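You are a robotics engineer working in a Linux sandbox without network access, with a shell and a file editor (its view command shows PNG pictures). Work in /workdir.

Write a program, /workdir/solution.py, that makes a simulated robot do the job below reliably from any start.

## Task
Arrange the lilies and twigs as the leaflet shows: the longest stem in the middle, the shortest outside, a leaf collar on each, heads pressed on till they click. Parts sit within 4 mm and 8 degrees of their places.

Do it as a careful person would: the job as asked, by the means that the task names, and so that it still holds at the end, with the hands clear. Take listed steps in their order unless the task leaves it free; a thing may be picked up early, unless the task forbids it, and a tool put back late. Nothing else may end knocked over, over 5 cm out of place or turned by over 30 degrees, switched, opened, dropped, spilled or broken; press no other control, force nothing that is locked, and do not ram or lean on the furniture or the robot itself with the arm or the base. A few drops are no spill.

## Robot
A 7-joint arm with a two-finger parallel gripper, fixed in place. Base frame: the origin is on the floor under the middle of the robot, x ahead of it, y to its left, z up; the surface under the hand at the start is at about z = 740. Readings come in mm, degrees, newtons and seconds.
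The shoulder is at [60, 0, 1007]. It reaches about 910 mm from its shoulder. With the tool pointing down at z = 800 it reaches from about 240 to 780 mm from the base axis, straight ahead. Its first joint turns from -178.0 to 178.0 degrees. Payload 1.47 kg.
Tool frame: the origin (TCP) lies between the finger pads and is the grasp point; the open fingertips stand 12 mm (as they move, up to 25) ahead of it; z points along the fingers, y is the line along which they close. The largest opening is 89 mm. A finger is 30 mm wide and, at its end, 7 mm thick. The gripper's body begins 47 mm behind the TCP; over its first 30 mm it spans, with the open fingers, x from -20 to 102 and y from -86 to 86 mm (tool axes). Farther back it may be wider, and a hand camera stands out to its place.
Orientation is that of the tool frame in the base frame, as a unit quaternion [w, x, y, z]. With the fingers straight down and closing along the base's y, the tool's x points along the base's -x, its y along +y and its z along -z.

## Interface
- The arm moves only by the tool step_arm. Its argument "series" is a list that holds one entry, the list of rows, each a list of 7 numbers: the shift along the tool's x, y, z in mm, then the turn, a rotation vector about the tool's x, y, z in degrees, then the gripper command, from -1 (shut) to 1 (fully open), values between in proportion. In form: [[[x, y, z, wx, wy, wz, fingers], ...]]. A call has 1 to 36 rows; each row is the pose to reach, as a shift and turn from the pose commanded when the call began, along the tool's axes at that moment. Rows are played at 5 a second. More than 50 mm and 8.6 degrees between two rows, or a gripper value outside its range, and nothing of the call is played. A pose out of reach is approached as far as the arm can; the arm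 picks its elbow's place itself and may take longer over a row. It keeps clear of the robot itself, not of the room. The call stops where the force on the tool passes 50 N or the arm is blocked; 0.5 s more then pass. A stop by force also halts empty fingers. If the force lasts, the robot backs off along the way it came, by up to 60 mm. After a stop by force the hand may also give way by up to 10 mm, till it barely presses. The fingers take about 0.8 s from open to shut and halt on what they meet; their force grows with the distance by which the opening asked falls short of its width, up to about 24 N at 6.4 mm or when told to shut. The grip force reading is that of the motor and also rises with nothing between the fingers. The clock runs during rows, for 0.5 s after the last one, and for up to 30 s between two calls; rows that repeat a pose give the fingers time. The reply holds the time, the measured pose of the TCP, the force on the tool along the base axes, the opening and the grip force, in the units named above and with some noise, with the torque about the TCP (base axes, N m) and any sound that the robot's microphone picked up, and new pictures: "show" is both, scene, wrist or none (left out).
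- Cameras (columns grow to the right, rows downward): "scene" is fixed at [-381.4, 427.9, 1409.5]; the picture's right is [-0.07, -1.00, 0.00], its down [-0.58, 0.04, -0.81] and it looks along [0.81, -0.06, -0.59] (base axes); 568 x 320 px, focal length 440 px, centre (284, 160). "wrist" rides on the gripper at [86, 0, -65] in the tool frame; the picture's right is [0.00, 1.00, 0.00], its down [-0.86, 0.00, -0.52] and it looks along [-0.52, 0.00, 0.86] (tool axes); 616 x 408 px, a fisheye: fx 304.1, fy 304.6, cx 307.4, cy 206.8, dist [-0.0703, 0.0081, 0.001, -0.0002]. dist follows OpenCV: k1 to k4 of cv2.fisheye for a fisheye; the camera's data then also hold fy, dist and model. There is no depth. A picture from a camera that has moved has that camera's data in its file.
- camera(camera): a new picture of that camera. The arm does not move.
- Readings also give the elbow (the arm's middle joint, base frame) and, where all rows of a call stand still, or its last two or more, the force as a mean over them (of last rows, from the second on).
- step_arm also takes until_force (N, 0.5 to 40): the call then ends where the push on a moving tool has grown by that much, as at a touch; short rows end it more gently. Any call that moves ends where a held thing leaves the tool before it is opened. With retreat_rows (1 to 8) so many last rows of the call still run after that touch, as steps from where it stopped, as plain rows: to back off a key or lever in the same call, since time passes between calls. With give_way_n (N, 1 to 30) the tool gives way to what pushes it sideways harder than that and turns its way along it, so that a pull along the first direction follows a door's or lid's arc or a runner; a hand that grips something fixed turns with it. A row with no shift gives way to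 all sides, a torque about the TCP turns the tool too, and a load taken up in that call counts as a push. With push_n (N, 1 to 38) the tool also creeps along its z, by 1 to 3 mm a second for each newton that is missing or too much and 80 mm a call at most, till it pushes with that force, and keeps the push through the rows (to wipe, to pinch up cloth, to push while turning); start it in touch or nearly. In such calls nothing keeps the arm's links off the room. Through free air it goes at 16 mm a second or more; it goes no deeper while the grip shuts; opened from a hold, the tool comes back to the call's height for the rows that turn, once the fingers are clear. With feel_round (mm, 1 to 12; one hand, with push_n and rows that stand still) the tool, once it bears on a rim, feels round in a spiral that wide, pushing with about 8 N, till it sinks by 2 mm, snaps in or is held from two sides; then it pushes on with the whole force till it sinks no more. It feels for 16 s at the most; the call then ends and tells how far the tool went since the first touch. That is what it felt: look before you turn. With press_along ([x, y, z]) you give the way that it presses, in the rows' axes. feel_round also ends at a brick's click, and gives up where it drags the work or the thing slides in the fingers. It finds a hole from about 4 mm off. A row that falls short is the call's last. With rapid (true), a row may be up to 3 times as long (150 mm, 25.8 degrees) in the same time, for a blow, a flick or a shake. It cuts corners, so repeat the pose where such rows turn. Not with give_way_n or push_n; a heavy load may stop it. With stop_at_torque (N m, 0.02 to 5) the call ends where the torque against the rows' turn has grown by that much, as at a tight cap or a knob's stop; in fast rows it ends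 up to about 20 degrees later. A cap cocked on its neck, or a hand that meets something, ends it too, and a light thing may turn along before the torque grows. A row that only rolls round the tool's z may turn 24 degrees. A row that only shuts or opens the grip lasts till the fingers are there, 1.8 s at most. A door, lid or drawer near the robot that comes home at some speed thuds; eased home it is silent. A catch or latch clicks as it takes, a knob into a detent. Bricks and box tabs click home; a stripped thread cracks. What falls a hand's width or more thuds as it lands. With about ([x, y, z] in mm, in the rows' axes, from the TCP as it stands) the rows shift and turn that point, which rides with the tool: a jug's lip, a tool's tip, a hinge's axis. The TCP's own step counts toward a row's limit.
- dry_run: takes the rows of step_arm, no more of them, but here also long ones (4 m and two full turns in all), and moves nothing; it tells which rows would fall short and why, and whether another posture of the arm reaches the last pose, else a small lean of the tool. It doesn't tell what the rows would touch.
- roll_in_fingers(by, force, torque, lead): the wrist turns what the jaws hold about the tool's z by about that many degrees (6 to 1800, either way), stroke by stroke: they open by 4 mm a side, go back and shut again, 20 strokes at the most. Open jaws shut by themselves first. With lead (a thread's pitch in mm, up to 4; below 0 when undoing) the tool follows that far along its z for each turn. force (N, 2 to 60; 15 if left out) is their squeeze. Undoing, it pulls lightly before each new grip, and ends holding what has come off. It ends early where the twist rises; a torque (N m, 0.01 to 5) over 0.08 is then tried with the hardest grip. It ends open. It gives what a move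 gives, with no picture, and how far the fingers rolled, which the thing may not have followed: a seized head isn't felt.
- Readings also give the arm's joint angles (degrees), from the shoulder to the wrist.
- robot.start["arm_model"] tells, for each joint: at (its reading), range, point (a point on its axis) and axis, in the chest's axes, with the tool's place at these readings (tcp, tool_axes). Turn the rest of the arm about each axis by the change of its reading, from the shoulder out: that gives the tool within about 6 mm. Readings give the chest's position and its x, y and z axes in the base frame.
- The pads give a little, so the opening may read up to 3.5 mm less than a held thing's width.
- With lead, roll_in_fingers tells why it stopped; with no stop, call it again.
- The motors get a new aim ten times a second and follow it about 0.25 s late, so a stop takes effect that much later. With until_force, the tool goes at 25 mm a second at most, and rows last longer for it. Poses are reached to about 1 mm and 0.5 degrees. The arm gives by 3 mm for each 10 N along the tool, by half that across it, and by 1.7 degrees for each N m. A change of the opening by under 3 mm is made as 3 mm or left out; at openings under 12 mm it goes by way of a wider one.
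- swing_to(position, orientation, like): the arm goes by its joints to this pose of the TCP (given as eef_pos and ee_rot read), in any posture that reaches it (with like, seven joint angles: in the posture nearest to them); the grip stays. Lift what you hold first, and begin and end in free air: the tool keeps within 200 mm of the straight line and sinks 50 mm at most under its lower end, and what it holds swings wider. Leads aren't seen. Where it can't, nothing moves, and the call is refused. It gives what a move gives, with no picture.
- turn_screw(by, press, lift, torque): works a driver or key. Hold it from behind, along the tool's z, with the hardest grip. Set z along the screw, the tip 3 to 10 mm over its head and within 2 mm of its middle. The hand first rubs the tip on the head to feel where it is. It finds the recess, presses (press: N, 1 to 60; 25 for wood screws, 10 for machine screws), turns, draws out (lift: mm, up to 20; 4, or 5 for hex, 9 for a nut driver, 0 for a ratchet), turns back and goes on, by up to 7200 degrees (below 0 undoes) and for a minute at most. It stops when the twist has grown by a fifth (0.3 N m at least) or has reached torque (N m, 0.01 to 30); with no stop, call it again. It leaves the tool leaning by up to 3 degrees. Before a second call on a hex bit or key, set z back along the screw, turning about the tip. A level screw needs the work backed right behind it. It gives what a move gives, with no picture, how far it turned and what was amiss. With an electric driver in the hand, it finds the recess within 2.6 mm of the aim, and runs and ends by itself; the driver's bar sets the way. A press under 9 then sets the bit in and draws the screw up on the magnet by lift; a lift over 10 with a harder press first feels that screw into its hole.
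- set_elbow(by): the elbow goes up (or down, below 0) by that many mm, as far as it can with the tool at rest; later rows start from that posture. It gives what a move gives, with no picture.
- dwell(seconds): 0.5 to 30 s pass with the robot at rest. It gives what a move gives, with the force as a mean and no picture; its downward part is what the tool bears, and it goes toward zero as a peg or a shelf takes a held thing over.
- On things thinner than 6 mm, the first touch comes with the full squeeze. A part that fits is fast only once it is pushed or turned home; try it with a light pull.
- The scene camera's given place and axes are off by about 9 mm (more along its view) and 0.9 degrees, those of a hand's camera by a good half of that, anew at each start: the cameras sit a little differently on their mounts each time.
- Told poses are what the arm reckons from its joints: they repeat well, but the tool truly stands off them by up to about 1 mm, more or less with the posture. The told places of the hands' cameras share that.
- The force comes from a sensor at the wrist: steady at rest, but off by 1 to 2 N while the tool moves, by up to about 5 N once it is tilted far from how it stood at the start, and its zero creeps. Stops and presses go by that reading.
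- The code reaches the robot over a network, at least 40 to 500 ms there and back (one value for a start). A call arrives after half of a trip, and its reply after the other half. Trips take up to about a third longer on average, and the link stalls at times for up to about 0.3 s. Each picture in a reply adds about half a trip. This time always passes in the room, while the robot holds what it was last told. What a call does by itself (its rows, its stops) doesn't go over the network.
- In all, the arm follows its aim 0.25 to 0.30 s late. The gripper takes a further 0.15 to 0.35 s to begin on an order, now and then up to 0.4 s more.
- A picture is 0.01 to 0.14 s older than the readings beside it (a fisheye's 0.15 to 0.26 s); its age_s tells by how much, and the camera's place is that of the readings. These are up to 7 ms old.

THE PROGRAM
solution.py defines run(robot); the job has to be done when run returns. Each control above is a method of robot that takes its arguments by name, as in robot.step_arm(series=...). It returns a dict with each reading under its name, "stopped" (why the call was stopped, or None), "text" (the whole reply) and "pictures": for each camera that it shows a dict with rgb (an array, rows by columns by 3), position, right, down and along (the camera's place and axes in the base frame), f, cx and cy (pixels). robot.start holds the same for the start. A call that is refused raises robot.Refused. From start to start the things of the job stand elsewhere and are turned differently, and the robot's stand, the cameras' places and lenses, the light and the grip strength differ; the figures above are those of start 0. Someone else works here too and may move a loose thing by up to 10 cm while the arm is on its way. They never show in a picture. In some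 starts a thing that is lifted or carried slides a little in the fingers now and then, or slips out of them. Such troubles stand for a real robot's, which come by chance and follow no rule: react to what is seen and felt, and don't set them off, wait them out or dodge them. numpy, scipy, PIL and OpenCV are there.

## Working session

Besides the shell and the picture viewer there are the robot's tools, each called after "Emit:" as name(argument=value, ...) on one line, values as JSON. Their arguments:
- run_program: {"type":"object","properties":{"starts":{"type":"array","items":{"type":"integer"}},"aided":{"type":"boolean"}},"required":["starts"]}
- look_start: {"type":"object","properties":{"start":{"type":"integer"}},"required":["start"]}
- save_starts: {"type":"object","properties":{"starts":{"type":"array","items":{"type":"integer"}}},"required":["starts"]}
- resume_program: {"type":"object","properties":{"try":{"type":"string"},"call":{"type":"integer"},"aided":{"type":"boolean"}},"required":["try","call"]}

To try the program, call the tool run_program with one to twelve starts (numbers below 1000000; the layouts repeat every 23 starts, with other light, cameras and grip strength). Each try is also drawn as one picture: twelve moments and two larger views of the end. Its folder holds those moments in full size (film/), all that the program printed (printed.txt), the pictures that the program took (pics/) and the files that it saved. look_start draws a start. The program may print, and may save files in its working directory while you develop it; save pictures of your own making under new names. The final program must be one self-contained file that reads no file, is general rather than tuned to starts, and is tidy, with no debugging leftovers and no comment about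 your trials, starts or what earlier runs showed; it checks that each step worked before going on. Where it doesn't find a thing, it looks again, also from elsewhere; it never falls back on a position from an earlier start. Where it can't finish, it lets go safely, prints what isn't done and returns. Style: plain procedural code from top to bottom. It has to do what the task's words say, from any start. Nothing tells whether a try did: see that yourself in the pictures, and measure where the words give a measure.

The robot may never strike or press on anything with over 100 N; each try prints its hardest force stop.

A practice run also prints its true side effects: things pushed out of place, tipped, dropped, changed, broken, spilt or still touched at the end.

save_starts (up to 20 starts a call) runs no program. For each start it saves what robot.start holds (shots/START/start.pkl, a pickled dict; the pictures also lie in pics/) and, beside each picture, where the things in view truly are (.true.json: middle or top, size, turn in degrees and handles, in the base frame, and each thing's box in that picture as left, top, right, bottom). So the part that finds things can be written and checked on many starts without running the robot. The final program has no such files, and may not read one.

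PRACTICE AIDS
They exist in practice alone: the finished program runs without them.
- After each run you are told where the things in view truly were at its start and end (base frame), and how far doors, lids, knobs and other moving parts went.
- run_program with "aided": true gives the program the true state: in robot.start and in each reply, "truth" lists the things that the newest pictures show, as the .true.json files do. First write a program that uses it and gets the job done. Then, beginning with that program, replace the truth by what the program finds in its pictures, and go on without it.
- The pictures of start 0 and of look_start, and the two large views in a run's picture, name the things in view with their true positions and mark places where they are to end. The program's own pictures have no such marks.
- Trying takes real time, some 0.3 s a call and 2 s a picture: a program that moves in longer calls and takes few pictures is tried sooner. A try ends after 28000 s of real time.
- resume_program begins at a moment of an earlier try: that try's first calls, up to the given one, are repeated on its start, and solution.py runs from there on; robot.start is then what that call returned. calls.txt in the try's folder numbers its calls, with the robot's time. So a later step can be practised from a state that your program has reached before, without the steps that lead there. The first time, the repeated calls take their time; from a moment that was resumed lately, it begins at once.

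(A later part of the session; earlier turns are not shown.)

```bash
cd /workdir && cat src/p5.py
```

```text
# ---------------------------------------------------------------- moving

def tool_pose():
    w, x, y, z = S.reading["ee_rot"]
    return pose_of(S.reading["eef_pos"], Rotation.from_quat([x, y, z, w]).as_matrix())


def posture():
    return np.array(S.reading["joint angles"], float)


def note(reply):
    """Takes in the readings of a reply, and notices when the fingers have lost their part."""
    S.reading, S.gap = reply, reply["finger_gap"]
    S.clicked |= any(line.startswith("heard") and ("snap" in line or "click" in line)
                     for line in reply["text"].splitlines())
    log_reply(reply)  #D
    if S.load and (S.gap < 0.7 * S.load.grasp.width - 2.5 or "left" in (reply["stopped"] or "")):
        kind, S.load = S.load.kind, None
        S.last_seen.append((kind, tool_pose()[:3, 3]))
        raise Trouble(f"the {NAMES[kind]} slipped out of the fingers")


def send(steps, **options):
    """Plays these steps, each a pose in the frame of the tool as it stands."""
    rows = np.column_stack([steps[:, :3, 3], rotation_vector(steps),
                            np.full(len(steps), 2 * S.order / FULL_GAP - 1)])
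    note(S.robot.step_arm(series=[rows.tolist()], **options))


def play(step, pace=30, rest=0, **options):
    """Moves straight on by this step, pace mm in each row, then rests for some rows."""
    distance, angle = apart(np.eye(4), step)
    count = min(int(max(distance, 5 * angle) / pace) + 1, 36 - rest)
    send(between(np.eye(4), step, np.minimum(np.arange(1, count + rest + 1) / count, 1)), **options)


def check_arrival(goal):
    if S.reading["stopped"] or apart(tool_pose(), goal)[0] > 8:
        raise Trouble("the arm did not get where it was sent")


def go(goal, pace=30, rest=1, **options):
    """Goes straight to the goal through free air."""
    play(inv(tool_pose()) @ goal, pace, rest, **options)
    check_arrival(goal)


def feel_toward(goal, force, pace=3):
    """Goes gently toward the goal; tells whether it got there without meeting anything."""
    play(inv(tool_pose()) @ goal, pace, until_force=force)
    return not S.reading["stopped"]


def set_fingers(gap):
    S.order = gap
    play(np.eye(4), rest=3)


def follow(poses, joints):
    """The postures that the arm takes up by itself along these poses, or None if it cannot."""
    postures = [joints]
    for pose in poses[::-5][::-1]:
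        (after,), (reached,) = solve(pose[None], postures[-1], 8, margin=0)
        if not reached or np.abs(after - postures[-1]).max() > 35:
            return None
        postures.append(after)
    return np.array(postures)


def straight_way(poses, joints, margin):
    """The posture at the end of a way that is free and within reach, or None."""
    postures = follow(poses, joints) if clearance(poses).min() > margin else None
    if postures is None:
        return None
    distance = arm_distance(postures)
    return postures[-1] if distance.min() > min(distance[0] - 3, 8) else None


def exits(pose, joints):
    """Straight ways from a pose out into free air: their lengths, corners and last postures."""
    margin, ways = min(clearance(pose[None])[0] - 1.5, 5), []
    inward = -unit(pose[:3, 3] * [1, 1, 0])
    for back in (0, 50):
        corner = pose @ shift(z=-back)
        start = straight_way(line(pose, corner), joints, margin)
        for slant in (0, 0.7) if start is not None else ():
            here, reached = corner, start
            for rise in (0, 40, 90, 150, 220, 300):
                end = pose_of(rise * (UP + slant * inward)) @ corner
                here, reached = end, straight_way(line(here, end), reached, margin)
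                if reached is None:
                    break
                if (rise or not slant) and clearance(end[None])[0] > 20:
                    ways.append((back + rise * (1 + slant), [corner] * bool(back) + [end], reached))
    return ways


def swing_is_free(start, end, arm_margin):
    joints = np.linspace(start, end, int(np.abs(end - start).max() / 2.5) + 2)
    for samples in (joints[::6], joints):
        tools = forward(samples)[0]
        if (clearance(tools).min() < 15 or arm_distance(samples).min() < arm_margin
                or norm(tools[:, :2, 3], axis=1).min() < 190):
            return False
    return True


def arc_between(start, end):
    """The way of the tool when the joints turn evenly between two postures."""
    return forward(np.linspace(start, end, int(2 * np.abs(end - start).max()) + 2))[0]


def swing(arc):
    """Leads the tool along an arc."""
    distance, angle = apart(arc[:-1], arc[1:])
    rows = np.cumsum(np.maximum(distance / 32, angle / 5.5)).astype(int)
    arc = arc[1:][np.diff(rows, append=-1) != 0]
    for piece in np.array_split(arc, len(arc) // 25 + 1):
        send(inv(tool_pose()) @ piece)
        check_arrival(piece[-1])


def go_by(corners):
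    for pose in corners:
        if apart(tool_pose(), pose)[0] > 2:
            go(pose, rest=0)


def as_good(joints, planned):
    """Whether a posture that the arm takes up by itself will do for the one that was planned."""
    both = np.array([joints, planned])
    distance, effort = arm_distance(both), strain(both)
    return distance[0] > min(distance[1] - 8, 70) and effort[0] < effort[1] + 18


def route(goal, joints, picky=False):
    """Rises as little as is needed, swings over and comes down at the goal, if there is a way."""
    ways_out, ways_in = exits(tool_pose(), posture()), exits(goal, joints)
    if not ways_out or not ways_in:
        return False
    margin = min(15, arm_distance(np.array([way[2] for way in ways_out])).max() - 3)
    pairs = sorted(product(ways_out, ways_in), key=lambda pair: pair[0][0] + pair[1][0])
    free = (pair for pair in pairs[:150] if swing_is_free(pair[0][2], pair[1][2], margin))
    for (_, out, start), (_, back, end) in islice(free, 6):
        arc, corners = arc_between(start, end), [*back[::-1], goal]
        postures = follow(np.vstack([arc[::4], *map(line, corners, corners[1:])]), start)
        if postures is None or arm_distance(postures).min() < min(margin, 5):
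            continue
        if picky and not as_good(postures[-1], joints):
            return False
        go_by(out)
        swing(arc)
        go_by(corners[1:])
        return True
    return False


def untwist(base, twist=0, roll=0):
    """Goes high over the table and, if it can, takes up a posture there with these angles of the
    first, the third and the last joint."""
    joints = np.array([base, -14, twist, 87, 0, 106, roll])
    hub = forward(joints[None])[0][0]
    if not route(hub, joints):
        go_by(max(exits(tool_pose(), posture()), key=lambda way: way[0], default=(0, []))[1])
    margin = min(15, arm_distance(posture()[None])[0] - 3)
    if np.abs(posture() - joints).max() > 15 and swing_is_free(posture(), joints, margin):
        x, y, z, w = Rotation.from_matrix(hub[:3, :3]).as_quat().tolist()
        log('untwist', posture(), joints)  #D
        with suppress(S.robot.Refused):
            note(S.robot.swing_to(position=hub[:3, 3].tolist(), orientation=[w, x, y, z],
                                  like=joints.tolist()))


def travel(goal, joints):
    """Brings the tool to the goal in about this posture, clear of all that is known."""
    here = tool_pose()
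    distance, angle = apart(here, goal)
    if distance < 150 and angle < 45:
        margin = min(clearance(np.array([here, goal])).min() - 1.5, 5)
        if straight_way(line(here, goal), posture(), margin) is not None:
            return go(goal, rest=0) if distance + angle > 2 else None
    if route(goal, joints, picky=True):
        return
    for angles in (joints[[0, 2, 6]], [bearing(goal[:3, 3])], [bearing(here[:3, 3])]):
        untwist(*angles)
        if route(goal, joints):
            return
    raise Trouble("there is no free way to the next place")


def back_away():
    """Draws the hand back from whatever it is near."""
    here = tool_pose()
    ends = [here @ shift(z=-45), shift(z=45) @ here, shift(z=30) @ here @ shift(z=-30)]
    feel_toward(max(ends, key=lambda end: clearance(line(here, end)[1:]).clip(None, 8).mean()), 10, 5)


# ---------------------------------------------------------------- looking

def picture_at(pose):
    go(pose, rest=2, show="wrist")
    return S.reading["pictures"]["wrist"]


def look(pose):
    view = hand_view(picture_at(pose), S.gap)
    log_view(view)  #D
    return view


def look_twice(pose, base=32):
    """Two views from round a pose, well apart across the line of sight if there is room."""
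    margin, sight = min(clearance(pose[None])[0] - 1.5, 5), (pose @ S.camera)[:3, 2]
    views = []
    for x, y, back, rise in ((0, 1, 0, 0), (0, -1, 0, 0), (0, 1, 0, 1), (0, -1, 0, 1), (0, 1, 1, 0),
                             (0, -1, 1, 0), (0, 0, 0, 0), (-1, 0, 1, 0), (1, 0, 0, 0), (0, 0, 2, 0),
                             (0, 1, 0, 2), (0, -1, 0, 2), (0, 0, 0, 2), (0, 0, 0, 3), (0, 0, 3, 0)):
        trial = shift(z=30 * rise) @ pose @ shift(base * x, base * y, -30 * back)
        if views and norm(np.cross(trial[:3, 3] - views[0].tool[:3, 3], sight)) < 0.8 * base:
            continue
        ways = [line(tool_pose(), trial), np.vstack([line(tool_pose(), pose), line(pose, trial)])]
        for k, way in enumerate(ways):
            if straight_way(np.vstack([way, line(trial, pose)]), posture(), margin) is not None:
                if k:
                    go(pose, rest=0)
                views.append(look(trial))
                break
        if len(views) == 2:
            return views
    return (views or [look(pose)]) + [look(pose)]


def facing(point, heading, tilt, distance):
    """The tool's poses from which the camera has the point in the middle of its picture."""
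    sight = S.camera[:3, 3] + np.multiply.outer(distance, S.camera[:3, 2])
    return pose_of(point) @ hand_axes(heading, tilt) @ pose_of(-sight)


def visit(poses, costs):
    """Travels to the best of these poses that is free and within reach; None if there is none."""
    free = np.nonzero((clearance(poses) > 25) & (reach_left(poses) > 0))[0]
    free = free[np.argsort(costs[free])[:40]]
    if not len(free):
        return None
    joints, effort = best_postures(poses[free, None])
    for k in np.argsort(effort + costs[free])[:2]:
        if np.isfinite(effort[k]):
            try:
                travel(poses[free[k]], joints[k])
                return poses[free[k]]
            except Trouble:
                if S.reading["stopped"]:
                    raise
    return None


def look_around(point, distance, headings=(0,), tilt=20):
    """Pairs of views of a place, from about this far and from about these sides."""
    views = []
    for heading in headings:
        swerve, lean, farther = combinations([0, -25, 25, -50, 50], [0, -18, 18, 36], [0, 60, 130, 220])
        pose = visit(facing(point, bearing(point) + heading + swerve, tilt + lean, distance + farther),
                     0.4 * np.abs(swerve) + 0.6 * np.abs(lean) + 0.3 * farther)
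        if pose is not None:
            views += look_twice(pose, distance / 5)
    return views


def ring_pictures(offset):
    """Pictures looking down from two arcs over the table."""
    pictures = []
    for radius, pitch, inset, order in ((400, 34, 20, 1), (640, 24, 130, -1)):
        angles = np.arange(-120, 121, 5.0)
        angles = angles[depth_in(S.outline, radius * vectors(cos(angles), sin(angles), 0)) > inset]
        if not len(angles):
            continue
        angles = np.linspace(angles[0], angles[-1], int(np.ceil(np.ptp(angles) / pitch)) + 1)
        for angle in angles[::order] + offset * pitch:
            tilt = np.array([31, 20, 8, 42, 20])
            axes = hand_axes(angle, tilt) @ shift(*-S.camera[:3, 3])
            eyes = turn(z=angle) @ shift(radius - np.array([0, 0, 0, 0, 60]), 0, S.table + 450)
            pose = visit(pose_of(eyes[:, :3, 3]) @ axes, np.abs(tilt - 31.0) + [0, 0, 0, 0, 30])
            if pose is not None:
                pictures.append(picture_at(pose))
    return pictures


def survey_views(pictures):
    """Views of these pictures, with the camera's tint and the table's outline judged from them."""
    S.cast = colour_cast(pictures)
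    views = [hand_view(picture, S.gap) for picture in pictures]
    S.outline = find_table(views)
    return views


def find_fixtures(views):
    for name in FOOTPRINTS:
        pose = find_fixture(name, views, (500, 0), 800)
        if pose is not None:
            S.fixtures[name] = pose


def first_survey():
    """Learns the hand's camera, the table, the fixtures and the parts."""
    top = shift(z=max(0, S.table + 390 - tool_pose()[2, 3])) @ tool_pose()
    pictures = [picture_at(top @ turn(z=angle)) for angle in (0, 45, -45)]
    survey_views(pictures)
    for offset in (0, 0.4, -0.3):
        pictures += ring_pictures(offset)
        S.mount = calibrate(pictures)
        find_fixtures(survey_views(pictures))
        if len(S.fixtures) == len(FOOTPRINTS):
            break
    else:
        raise Trouble("the " + " and the ".join(set(FOOTPRINTS) - set(S.fixtures)) + " cannot be found")
    centre = S.fixtures["stand"][:3, 3]
    for heading, tilt in ((-70, 10), (0, 15), (70, 10)):
        swerve, distance = combinations([0, -20, 20], [390, 450, 520])
        pose = visit(facing(centre, bearing(centre) + heading + swerve, tilt, distance),
                     np.abs(swerve) + 0.2 * distance)
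        if pose is not None:
            pictures.append(picture_at(pose))
    S.mount = calibrate(pictures)
    views = survey_views(pictures)
    find_fixtures(views)
    find_parts(views, np.array([450, 0, 0]), 950)
    S.floor = S.table
    S.holes = np.array([inv(S.fixtures["rack"]) @ part.pose for part in S.parts
                        if shape_at(part.kind, part.pose) is not SHAPES[part.kind]]).reshape(-1, 4, 4)
    log_world()  #D


def shows(views, point):
    """The views that have the point near, in the picture and not behind a fixture."""
    return [view for view in best_views(views, point, len(views))
            if norm(eye_of(view)[:3, 3] - point) < 520
            and solid_distance(np.linspace(point + 10 * UP, eye_of(view)[:3, 3], 40)).min() > 0]


def is_gone(part, views):
    """Whether the views show plainly that the part is not where it was."""
    pose = place_of(part)
    shape = shape_at(part.kind, pose)
    views = shows(views, middle_of(part))[:4]
    if len(views) < 2 or max(match(shape, pose, [view])[0] for view in views) > 0.3:
        return False
    views = without(views, all_but(part))
    return match(shape, pose, views)[1] > 0.45 and refit(part.kind, pose, views, 2, 4)[1] < 0.27


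def check_fixtures(views):
    """Finds again any fixture that the views show to have been moved."""
    for name in ("stand", "rack", "board"):
        before = S.fixtures[name]
        near = shows(views, point_of(before, z=HEIGHTS[name]))
        score, seen = match(SHAPES[name], before, near)
        if seen < 0.4 or score > 0.22:
            continue
        log('fixture doubt', name, score, seen)  #D
        after = find_fixture(name, look_around(before[:3, 3], 430, (0, 50)), before[:3, 3], 150)
        if after is not None and apart(before, after)[0] > 4:
            carried = [part for part in S.parts if part.step is None
                       and over_fixture(name, middle_of(part)[None])[0]]
            for part in carried:
                part.pose = after @ inv(before) @ part.pose
            S.fixtures[name] = after
            raise Trouble(f"the {name} has been moved")


def review(views, centre, radius=170):
    """Brings what is known of the loose parts round a place up to date."""
    for part in [part for part in S.parts if part.step is None]:
        distance = norm((middle_of(part) - centre)[:2])
        if distance < radius and is_gone(part, views):
            log('gone', part.kind, middle_of(part))  #D
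            lose(part)
    if any(map(missing, NAMES)):
        find_parts(views, centre, radius + 40)


def search_last_seen():
    """Looks for the parts that were lost, round the places where that happened."""
    while S.last_seen:
        kind, (x, y, _) = S.last_seen.pop()
        point = np.array([x, y, S.table + 20])
        for distance, headings, radius in ((330, (0,), 200), (420, (-55, 55), 330)):
            if missing(kind):
                review(look_around(point, distance, headings), point, radius)


def search_table(kind):
    """Looks all over the table for a part of this kind."""
    offset = np.random.default_rng(int(S.reading["t"])).uniform(-0.4, 0.4)
    views = [hand_view(picture, S.gap) for picture in ring_pictures(offset)]
    review(views, np.array([450, 0, 0]), 950)
    if not loose_parts(kind):
        raise Trouble(f"no {NAMES[kind]} is to be seen")
```

```bash
cd /workdir && cat src/p6.py
```

```text
# ---------------------------------------------------------------- choosing grasps and places

def hold(pivot, heading, tilt, x, z, width, opening, cost, contacts, roll=0, direct=False):
    """Variants of one way to grip a part, each given by where the hand stands on the part.

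    The pivot, a frame in the part, lies at x and z in the tool. Of each group of contacts (given
    across and along the pivot's z), one has to lie between the pads. A direct grasp is fit for
    putting the part in its place; the others serve to lay it down better."""
    heading, tilt, x, roll, cost, direct = np.broadcast_arrays(heading, tilt, x, roll, cost, direct)
    return Record(pivot=pivot, heading=heading, tilt=tilt, x=x, z=z, roll=roll, width=width,
                  opening=opening, cost=cost.astype(float), direct=direct,
                  contacts=[np.insert(np.array(group, float), 1, 0, axis=1) for group in contacts])


def lying_rod_holds(part):
    """Across the rod from above; fit for putting it in place where the hand stays off the stand."""
    length = 2 * SHAPES[part.kind].middle
    tilt, swerve = combinations([-100, -90, -80, 80, 90, 100], [0, -14, 14, -28, 28])
    heading = bearing(part.pose[2, :3]) + 180 * (tilt > 0) + swerve
    if part.kind == "twig":
        spots = [(49, 6), (30, 6), (8, 6), (100, 10), (150, 10), (200, 8)]
    else:
        spots = [(height, 6) for height in length - np.array([2, 18, 34, 77, 92, 120, 145])
                 if height > 0]
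    return [hold(shift(z=height), heading, tilt, 0, 17, width, 12 + width,
                 abs(swerve) + 30 * (tilt < 0) + 0.3 * abs(height - 50) + 20 * (width - 6),
                 [[(0, -10), (0, 0), (0, 10)]], direct=height > 45 and width == 6)
            for height, width in spots]


def rod_holds(part):
    """Along a standing rod, between the buds if it is a twig."""
    if part.pose[2, 2] < 0.7:
        return lying_rod_holds(part)
    tilt, side = combinations([0, 12, 24, 35, 45, 55, -12, -24, -35], [90, -90])
    if part.kind != "twig":
        tilt, side = combinations([0, 15, 30, 45, -15, -30], np.arange(0, 360, 15))
    x = np.sign(tilt) * np.minimum(0, 15 - 32 * sin(abs(tilt)))
    if part.kind != "twig":
        return [hold(shift(z=STEM_LENGTH[part.kind] - 28), side, tilt, x, 24.4, 6, 24,
                     0.8 * abs(tilt), [[(0, 14)]], direct=True)]
    return [hold(shift(z=182 - 17 * pair), 131.25 - 137.5 * pair + side, tilt, x, 24.4, 6.7, 30,
                 0.8 * abs(tilt) + 10 * pair, [[(0, 14)]], direct=True) for pair in range(3)]


def collar_holds():
    """Across the tube, a leaf's edges, both leaves' tips, the tube's foot, and a leaf's faces.
"""
    edges = [(-17, 8), (17, 8), (-21, 11), (21, 11)]
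    holds = []
    for rolls, offsets in (([0], [0, -4, 4, -8, 8, -11, 11]), ([-14, 14], [0, -4, 4])):
        heading, tilt, roll, x = combinations([0, 180], np.arange(-60, 61, 15), rolls, offsets)
        holds.append(hold(shift(z=12), heading, tilt, x, 13, 14, 25,
                          0.7 * abs(tilt) + 3 * abs(roll) + 0.8 * abs(x),
                          [[(0, -2), (0, 1)], [(0, -9), (0, -5), *edges]], roll, direct=True))
    heading, tilt, x = combinations([0, 180], np.arange(-60, 61, 15), [-17, 17, -24, 24])
    holds.append(hold(shift(z=12), heading, tilt, x, 13, 14.4, 25, 70 + 0.7 * abs(tilt), [edges[2:]]))
    heading, tilt, x = combinations([90, -90], np.arange(-180, 180, 15), [0, -6, 6, -10, 10])
    holds.append(hold(shift(z=28.3), heading, tilt, x, 3, 83.5, FULL_GAP, 50 + 0.5 * abs(x), [[(0, 0)]]))
    heading, tilt, x = combinations([90, -90], [-120, -105, -90, -75, 75, 90, 105, 120], [-11, 11])
    holds.append(hold(shift(z=4), heading, tilt, x, 17, 14, 21, 90, [[(0, -2)]]))
    heading, tilt, x = combinations([0, 180], np.arange(-45, 46, 15), [-12, -8, 8, 12])
    return holds + [hold(turn(z=leaf) @ shift(32, 0, 28) @ turn(x=side), heading, tilt, x, 18, 3, 16,
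                         80 + 0.3 * abs(tilt), [[(0, 0)]])
                    for leaf in (0, 180) for side in (90, -90)]


def head_holds():
    """Across two opposite petal tips, two pairs of them or any two, by the cup, and by the tube."""
    heading, tilt = combinations(np.arange(0, 360, 60), [-25, -35, -45, -55, -65, -75, -90, -105,
                                                         -120, -12, 0, 20, 40, 60, 75, 90, 105, 120])
    top, cost, direct = shift(z=61.5), 0.5 * abs(tilt + 45), (tilt > -80) & (tilt < -20)
    tips = hold(top, heading + 30, tilt, 0, 12, 56, 68, cost, [[(0, 0)]], direct=direct)
    pairs = hold(top, heading, tilt, 0, 6, 49.6, 62, cost + 10, [[(-12, 0)], [(12, 0)]], direct=direct)
    heading, tilt, swerve = combinations(np.arange(0, 360, 60), np.arange(-135, 150, 15), [0, -15, 15])
    rim = hold(top, heading + swerve, tilt, 0, 6, 49.6, 62, 40 + abs(swerve), [[(-13.7, 0), (13.7, 0)]])
    heading, tilt, x = combinations(np.arange(0, 360, 15), np.arange(-135, 150, 15), [0, -6, 6])
    cup = hold(shift(z=30), heading, tilt, x, 12, 33, 48, 45, [[(0, 7)]])
    heading, tilt, x = combinations(np.arange(0, 360, 15), np.arange(-165, 181, 30), [-9, 9])
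    return [tips, pairs, rim, cup, hold(shift(z=9), heading, tilt, x, 17, 13.6, 25, 90, [[(0, 2)]])]


def pad_cover(points, gap):
    """How far inside the pads' outline the best of these points (m, n, 3) of the tool lies."""
    depth = fingertip(gap) - points[..., 2]
    return np.minimum(15 - abs(points[..., 0]), np.minimum(depth, 37 - depth)).max(1)


def crowding(distance):
    """The cost of coming this near to something; infinite where it would be touched."""
    return np.where(distance > 0.3, 60 / (1 + np.maximum(distance, 0)), np.inf)


def sweep_distance(poses, gap, balls):
    """For each series of poses (m, k, 4, 4), the hand's least distance from the spheres;
    below zero where it would meet a solid."""
    flat = poses.reshape(-1, 4, 4)
    distance = np.where(hand_distance(flat, gap) > 0.3, ball_distance(flat, gap, balls), -1)
    return distance.reshape(len(poses), -1).min(1)


def free_grasps(part, way, direct):
    """The variants of a hold that grip the part well where it lies and touch nothing else."""
    own, others, pivot = SHAPES[part.kind].balls, obstacles(part), way.pivot
    square = pivot @ hand_axes(way.heading, way.tilt) @ shift(-way.x, 0, -way.z)
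    tools = part.pose @ pivot @ turn(x=way.roll) @ inv(pivot) @ square
    tips = apply(tools, np.vstack([vectors(*combinations(
        [-15, 0, 15], [-gap / 2 - 6.5, -gap / 2, gap / 2, gap / 2 + 6.5], [fingertip(gap)]))
        for gap in (way.width, way.opening)]))
    lift = np.maximum(0, 0.9 + (support_height(tips, 2) - tips[..., 2]).max(1))
    upward = tools[:, 2, :3] * [1, 0, 1]
    tools = tools @ pose_of(upward * (lift / (norm(upward, axis=1) ** 2 + 1e-6))[:, None])
    gripped = inv(pivot @ turn(x=-way.roll) @ inv(pivot) @ inv(part.pose) @ tools)
    pivots = pivot @ turn(z=way.heading)
    cover = np.min([pad_cover(apply(gripped @ pivots, group), way.width) for group in way.contacts], 0)
    live = np.nonzero((cover > (1.2 if part.kind in RODS else 2.5)) & (tools[:, 2, 2] < -0.3)
                      & (way.direct | (not direct)) & (reach_left(tools) > 0))[0]
    live = live[ball_distance(inv(gripped[live]), max(way.width + 1, 6), own) > -1.5]
    if not len(live):
        return []
    way_in = tools[live, None] @ shift(z=-np.array([0, 8, 18, 30, 45, 70]))
    way_up = shift(z=np.array([0, 15, 35, 60])) @ tools[live, None]
    cost = way.cost[live] + 60 / cover[live] + crowding(np.minimum.reduce([
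        sweep_distance(way_in, way.opening, np.vstack([others, moved_balls(part.pose, own, -1)])),
        sweep_distance(way_up, way.width, others),
        sweep_distance(tools[live, None], (way.width + way.opening) / 2, others)]))
    return [Record(tool=tools[k], cost=total, width=way.width, opening=way.opening, pivot=pivots[k],
                   in_hand=gripped[k],
                   style=(pivot[2, 3], way.width, way.tilt[k], way.x[k], round(lift[k] / 4)))
            for k, total in zip(live, cost) if np.isfinite(total)]


def feasible_grasps(part, direct, previous=None):
    """The grasps by which the arm can take the part as it lies.

    Kinds of grasp that were tried on it cost more, and so does a change from the previous plan."""
    grasps = []
    for way in (rod_holds(part) if part.kind in RODS else head_holds() if part.kind in HEADS
                else collar_holds()):
        found = free_grasps(part, way, direct) if way.direct.any() or not direct else []
        for grasp in found:
            grasp.cost += 40 * part.tried.count(grasp.style)
            if previous:
                grasp.cost += min(30, sum(apart(previous.tool, grasp.tool)))
        grasps += sorted(found, key=lambda grasp: grasp.cost)[:70]
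    if not grasps:
        return []
    tools = np.array([grasp.tool for grasp in grasps])
    stops = np.stack([tools @ shift(z=-70), tools, shift(z=55) @ tools], 1)
    for grasp, joints, effort in zip(grasps, *best_postures(stops)):
        grasp.joints, grasp.cost = joints, grasp.cost + effort
    return [grasp for grasp in grasps if np.isfinite(grasp.cost)]


def stem_in(socket):
    return next((part for part in S.parts if part.step is not None and part.kind in RODS
                 and STEPS[part.step][1] == socket), None)


def nominal_pose(step):
    """Where the part of this step belongs, on its stem as that stands or in its socket."""
    kind, socket, direction = STEPS[step]
    stand = S.fixtures["stand"]
    if kind in RODS:
        return stand @ SOCKETS[socket]
    stem = stem_in(socket)
    top = place_of(stem) @ shift(z=STEM_LENGTH[stem.kind])
    along = (inv(top) @ stand @ turn(z=direction))[:3, 0]
    return top @ turn(z=bearing(along)) @ shift(z=-COLLAR_DROP if kind == "collar" else -HEAD_DEPTH)


def places_for(step):
    """The poses at which the part of this step may be let go.

    way is the direction from which it comes in, and entry how far along that it first engages.
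    A collar that cannot go on in its direction goes on in another, to be turned afterwards."""
    kind = STEPS[step][0]
    if kind in RODS:
        spin, short = combinations(np.arange(0, 360, 15), [0, 13])
        entry, cost = SOCKET_DEPTH - short, 3.0 * short
    elif kind == "collar":
        spin, short = combinations(np.arange(0, 360, 22.5), [0, 10, 22, 36])
        twist = abs((spin + 90) % 180 - 90)
        entry, cost = COLLAR_DROP - short, 2.0 * short + 110 * (twist > 0) + 0.7 * twist
    else:
        spin, short = combinations(np.arange(0, 360, 15), [0])
        entry, cost = HEAD_DEPTH - short, 70.0 * (spin % 60 > 0)
    poses = nominal_pose(step) @ shift(z=short) @ turn(z=spin)
    return Record(poses=poses, way=poses[0, :3, 2], entry=entry, cost=cost, direct=True)


def rack_places():
    """The poses of a rod in the holes of the rack that are known to be free, with entry and cost."""
    holes = S.fixtures["rack"] @ S.holes
    feet = np.array([place_of(part)[:3, 3] for part in S.parts])
    holes = holes[norm(holes[:, None, :3, 3] - feet, axis=-1).min(1) > 15]
    hole, spin, short = combinations(np.arange(len(holes)), np.arange(0, 360, 30), [0, 14])
    return holes[hole] @ shift(z=short) @ turn(z=spin), RACK_DEPTH - short, 2.0 * short


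def rods_in_place():
    """All the rods as they will stand."""
    return [Record(kind=kind, pose=SOCKETS[socket], step=step)
            for step, (kind, socket, _) in enumerate(STEPS) if kind in RODS]


def free_spots(part):
    """The three roomiest spots within easy reach and their costs; tall things need more room."""
    grid = level_grid((400, 0), 700, 20, 0).reshape(-1, 3)
    grid[:, 2], reach = support_height(grid), norm(grid[:, :2], axis=1)
    grid = grid[(reach > 330) & (reach < 700) & (depth_in(S.outline, grid) > 70)
                & ~over_fixture("leaflet", grid, 90) & ~over_fixture("stand", grid)]
    balls = np.vstack([obstacles(part)] + [
        moved_balls(place_of(rod), SHAPES[rod.kind].balls[::4]) for rod in rods_in_place()])
    need = SHAPES[part.kind].middle + 45 + 0.6 * np.maximum(balls[:, 2] - grid[:, 2:], 0)
    room = (norm(balls[:, :2] - grid[:, None, :2], axis=-1) / need).min(1)
    cost = (130 * (1.2 - np.minimum(room, 1.2)) + 0.03 * norm(grid - middle_of(part), axis=1)
            + 0.25 * np.maximum(0, abs(norm(grid[:, :2], axis=1) - 530) - 70))
    spots = []
    while len(spots) < 3 and len(grid):
        spots.append((grid[cost.argmin()], cost.min()))
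        grid, cost = [values[norm(grid - spots[-1][0], axis=1) > 120] for values in (grid, cost)]
    return spots


def easy_rests(part):
    """Ways of resting in which a part is easy to take, or else lies as it did, and their costs.

    They are given on a spot at the origin, with x pointing away from the robot."""
    if part.kind in RODS:
        yaw, spin = combinations([0, 90, 180, 270], np.arange(0, 360, 15))
        return (shift(z=8) @ turn(z=yaw) @ turn(y=90) @ turn(z=spin)
                @ shift(z=-SHAPES[part.kind].middle)), np.full(len(yaw), 150)
    if part.kind == "collar":
        yaw, lean, spin = combinations([0, -45, 45, 90], [0, -10, 10, -88, 88], [0, 180])
        rests = turn(z=yaw) @ shift(z=3 + 7.2 * abs(sin(lean))) @ turn(x=lean) @ turn(z=spin)
    else:
        yaw, lean, spin = combinations([0, -50, 50, -100, 100], [0], np.arange(30, 390, 60))
        rests = turn(z=180 + yaw) @ shift(-30, 0, 15) @ turn(y=73.5) @ turn(z=spin)
    as_it_lay = turn(z=-bearing(middle_of(part))) @ pose_of(np.zeros(3), part.pose[:3, :3])
    balls = moved_balls(as_it_lay, SHAPES[part.kind].balls)
    as_it_lay = shift(z=4 + (balls[:, 3] - balls[:, 2]).max()) @ as_it_lay
    return (np.vstack([rests, turn(z=[0, -60, 60]) @ as_it_lay]),
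            np.r_[0.2 * abs(yaw) + 2.5 * abs(lean), 300, 300, 300])


def spare_places(part):
    """The poses at which a part may be laid down for later."""
    rests, effort = easy_rests(part)
    choices = [(pose_of(spot) @ turn(z=bearing(spot)) @ rests, 0 * effort, cost + effort)
               for spot, cost in free_spots(part)]
    if part.kind in RODS:
        choices.append(rack_places())
    poses, entry, cost = map(np.concatenate, zip(*choices))
    return Record(poses=poses, way=UP, entry=entry, cost=cost, direct=False)


def plan_put(part, grasp, in_hand, places):
    """The best of the places for a part that is held like this, or None."""
    tools, balls = places.poses @ inv(in_hand), obstacles(part)
    load, steps = Record(kind=part.kind, in_hand=in_hand), np.array([8, 18, 30, 45, 60])
    spare = reach_left(pose_of(np.outer(places.entry + 45, places.way)) @ tools)
    heights = (np.outer(places.entry, [0, 0.25, 0.5, 0.75, 1, 1, 1])
               + np.outer(np.clip(25 + spare, 20, 45), [0, 0, 0, 0, 0, 0.45, 1]))
    way_in = pose_of(heights[..., None] * places.way) @ tools[:, None]
    distance, angle = apart(tool_pose(), tools)
    costs = places.cost + 0.1 * angle * (distance < 150)
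    live = np.nonzero((tools[:, 2, 2] < 0.25) & (reach_left(way_in[:, -1]) > 0))[0]
    if len(live):
        live = live[hand_distance(tools[live], grasp.opening) > 0.3]
    live, best = live[np.argsort(costs[live])], None
    for batch in np.split(live, np.arange(12, len(live), 12))[:8]:
        if not len(batch) or best and best.cost < costs[batch[0]] + 12:
            break
        ways_out = (tools[batch, None] @ shift(z=-steps),
                    pose_of(np.outer(steps, places.way)) @ tools[batch, None])
        back, up = [sweep_distance(way, grasp.opening, balls) for way in ways_out]
        cost = costs[batch] + crowding(np.minimum.reduce([
            sweep_distance(way_in[batch], grasp.width, balls),
            sweep_distance(tools[batch, None], grasp.opening, balls),
            load_distance(way_in[batch, -1], load, balls) + 2, np.maximum(back, up)]))
        free = np.nonzero(np.isfinite(cost))[0]
        if not len(free):
            continue
        joints, effort = best_postures(way_in[batch[free]][:, [-1, 0]])
        total = cost[free] + effort
        k = free[total.argmin()]
        if total.min() < (best.cost if best else np.inf):
            best = Record(pose=places.poses[batch[k]], way=places.way, entry=places.entry[batch[k]],
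                          hover=way_in[batch[k], -1], joints=joints[total.argmin()],
                          cost=total.min(), along_tool=back[k] >= min(up[k], 4))
    return best


def plan_grasp(part, places, previous=None):
    """The grasp that is best for both taking the part and putting it at one of the places."""
    grasps = feasible_grasps(part, places.direct, previous)
    puts, best, least = {}, None, np.inf
    for grasp in sorted(grasps, key=lambda g: g.cost):
        if grasp.cost + min([np.inf] + list(puts.values())) * 0.5 > least and best or len(puts) > 25:
            break
        if grasp.style not in puts:
            plan = plan_put(part, grasp, grasp.in_hand, places)
            puts[grasp.style] = plan.cost if plan else np.inf
        if grasp.cost + puts[grasp.style] < least:
            best, least = grasp, grasp.cost + puts[grasp.style]
    log('plan', part.kind, middle_of(part), 'n', len(grasps), best and (np.array(best.style), '%.0f+%.0f' % (best.cost, least - best.cost), best.joints))  #D
    return best


def plan_nudge(collar, angle):
    """How the shut fingers can turn a collar on its stem by this angle, by pushing a leaf along.

    Gives the tool's poses along the push, which keeps its axes, and a posture; or None."""
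    pose, own, sense = place_of(collar), SHAPES["collar"].balls, np.sign(angle)
    on_leaf = norm(own[:, :2], axis=1) > 15
    before, after = (moved_balls(pose @ turn(z=spin), own[on_leaf]) for spin in (0, angle))
    others = np.vstack([obstacles(collar), moved_balls(pose, own[~on_leaf], 1.5)])
    leaf, radius, heading, tilt, roll = combinations([0, 180], [30, 38, 44], np.arange(0, 360, 30),
                                                     [5, 20, 35, 50], np.arange(0, 360, 45))
    axes = hand_axes(heading, tilt) @ turn(z=roll) @ shift(z=-fingertip(0))

    def tools(k, angles, error=0):
        tips = pose @ turn(z=leaf[k, None] + angles) @ shift(radius[k, None] + error, 0, 17 + error)
        return pose_of(tips[..., :3, 3]) @ axes[k, None]

    def lag(k, spin, leaves, room, error=0):
        """By how many degrees the fingertips are behind a leaf when they are this near to it."""
        lags = np.arange(80, 0, -2.0)
        poses = tools(k, spin - sense * lags, error)
        distance = ball_distance(poses.reshape(-1, 4, 4), 0, leaves).reshape(len(k), -1) - room
        first = np.maximum((distance < 0).argmax(1), 1)
        a, b = np.take_along_axis(distance, first[:, None] + [-1, 0], 1).T
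        return np.where((a >= 0) & (b < 0), lags[first] + 2 * b / (b - a - 1e-9), np.nan)

    every = np.arange(len(leaf))
    rough = tools(every, np.array([0, angle]) - sense * 25)
    live = every[(reach_left(rough[:, 0] @ shift(z=-50)) > 0) & (reach_left(rough[:, 1]) > 0)]
    if len(live):
        room = sweep_distance(rough[live], 0, others)
        live = live[np.argsort(crowding(room) + 0.3 * tilt[live])[:min(120, (room > 0.3).sum())]]
    if not len(live):
        return None
    first, last = -sense * lag(live, 0, before, 5), angle - sense * lag(live, angle, after, 0)
    doubt = abs(angle - sense * lag(live, angle, after, 0, 3) - last)
    live, first, last, doubt = [a[np.isfinite(first + doubt)] for a in (live, first, last, doubt)]
    if not len(live):
        return None
    push = tools(live, np.linspace(first, last, 6, axis=1))
    off = tools(live, last[:, None] - sense * 8)
    back = shift(z=-np.array([0, 8, 18, 30, 50]))
    onward = unit(push[:, -1, :3, 3] - push[:, -2, :3, 3])
    cost = (6 * doubt + 60 * abs((push[:, 0, :3, 2] * onward).sum(1)) + 0.3 * abs(tilt[live])
            + 0.5 * abs(angle - last) + crowding(np.minimum.reduce([
                sweep_distance(push, 0, others),
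                sweep_distance(push[:, :1] @ back, 0, np.vstack([others, before])),
                sweep_distance(off @ back, 0, np.vstack([others, after]))])))
    chosen = np.argsort(cost)[:min(24, np.isfinite(cost).sum())]
    if not len(chosen):
        return None
    stops = np.stack([push[chosen, 0] @ back[-1], push[chosen, 0], push[chosen, -1]], 1)
    joints, effort = best_postures(stops)
    best = np.argmin(effort + cost[chosen])
    k = chosen[best]
    log('nudge plan %.1f' % angle, len(chosen), leaf[live[k]], radius[live[k]], heading[live[k]], tilt[live[k]], roll[live[k]], 'lag %.1f doubt %.1f cost %.0f+%.0f' % (angle - last[k], doubt[k], cost[k], effort[best]))  #D
    return Record(angle=angle, push=push[k], off=off[k, 0], hover=stops[best, 0],
                  joints=joints[best]) if np.isfinite(effort[best]) else None
```

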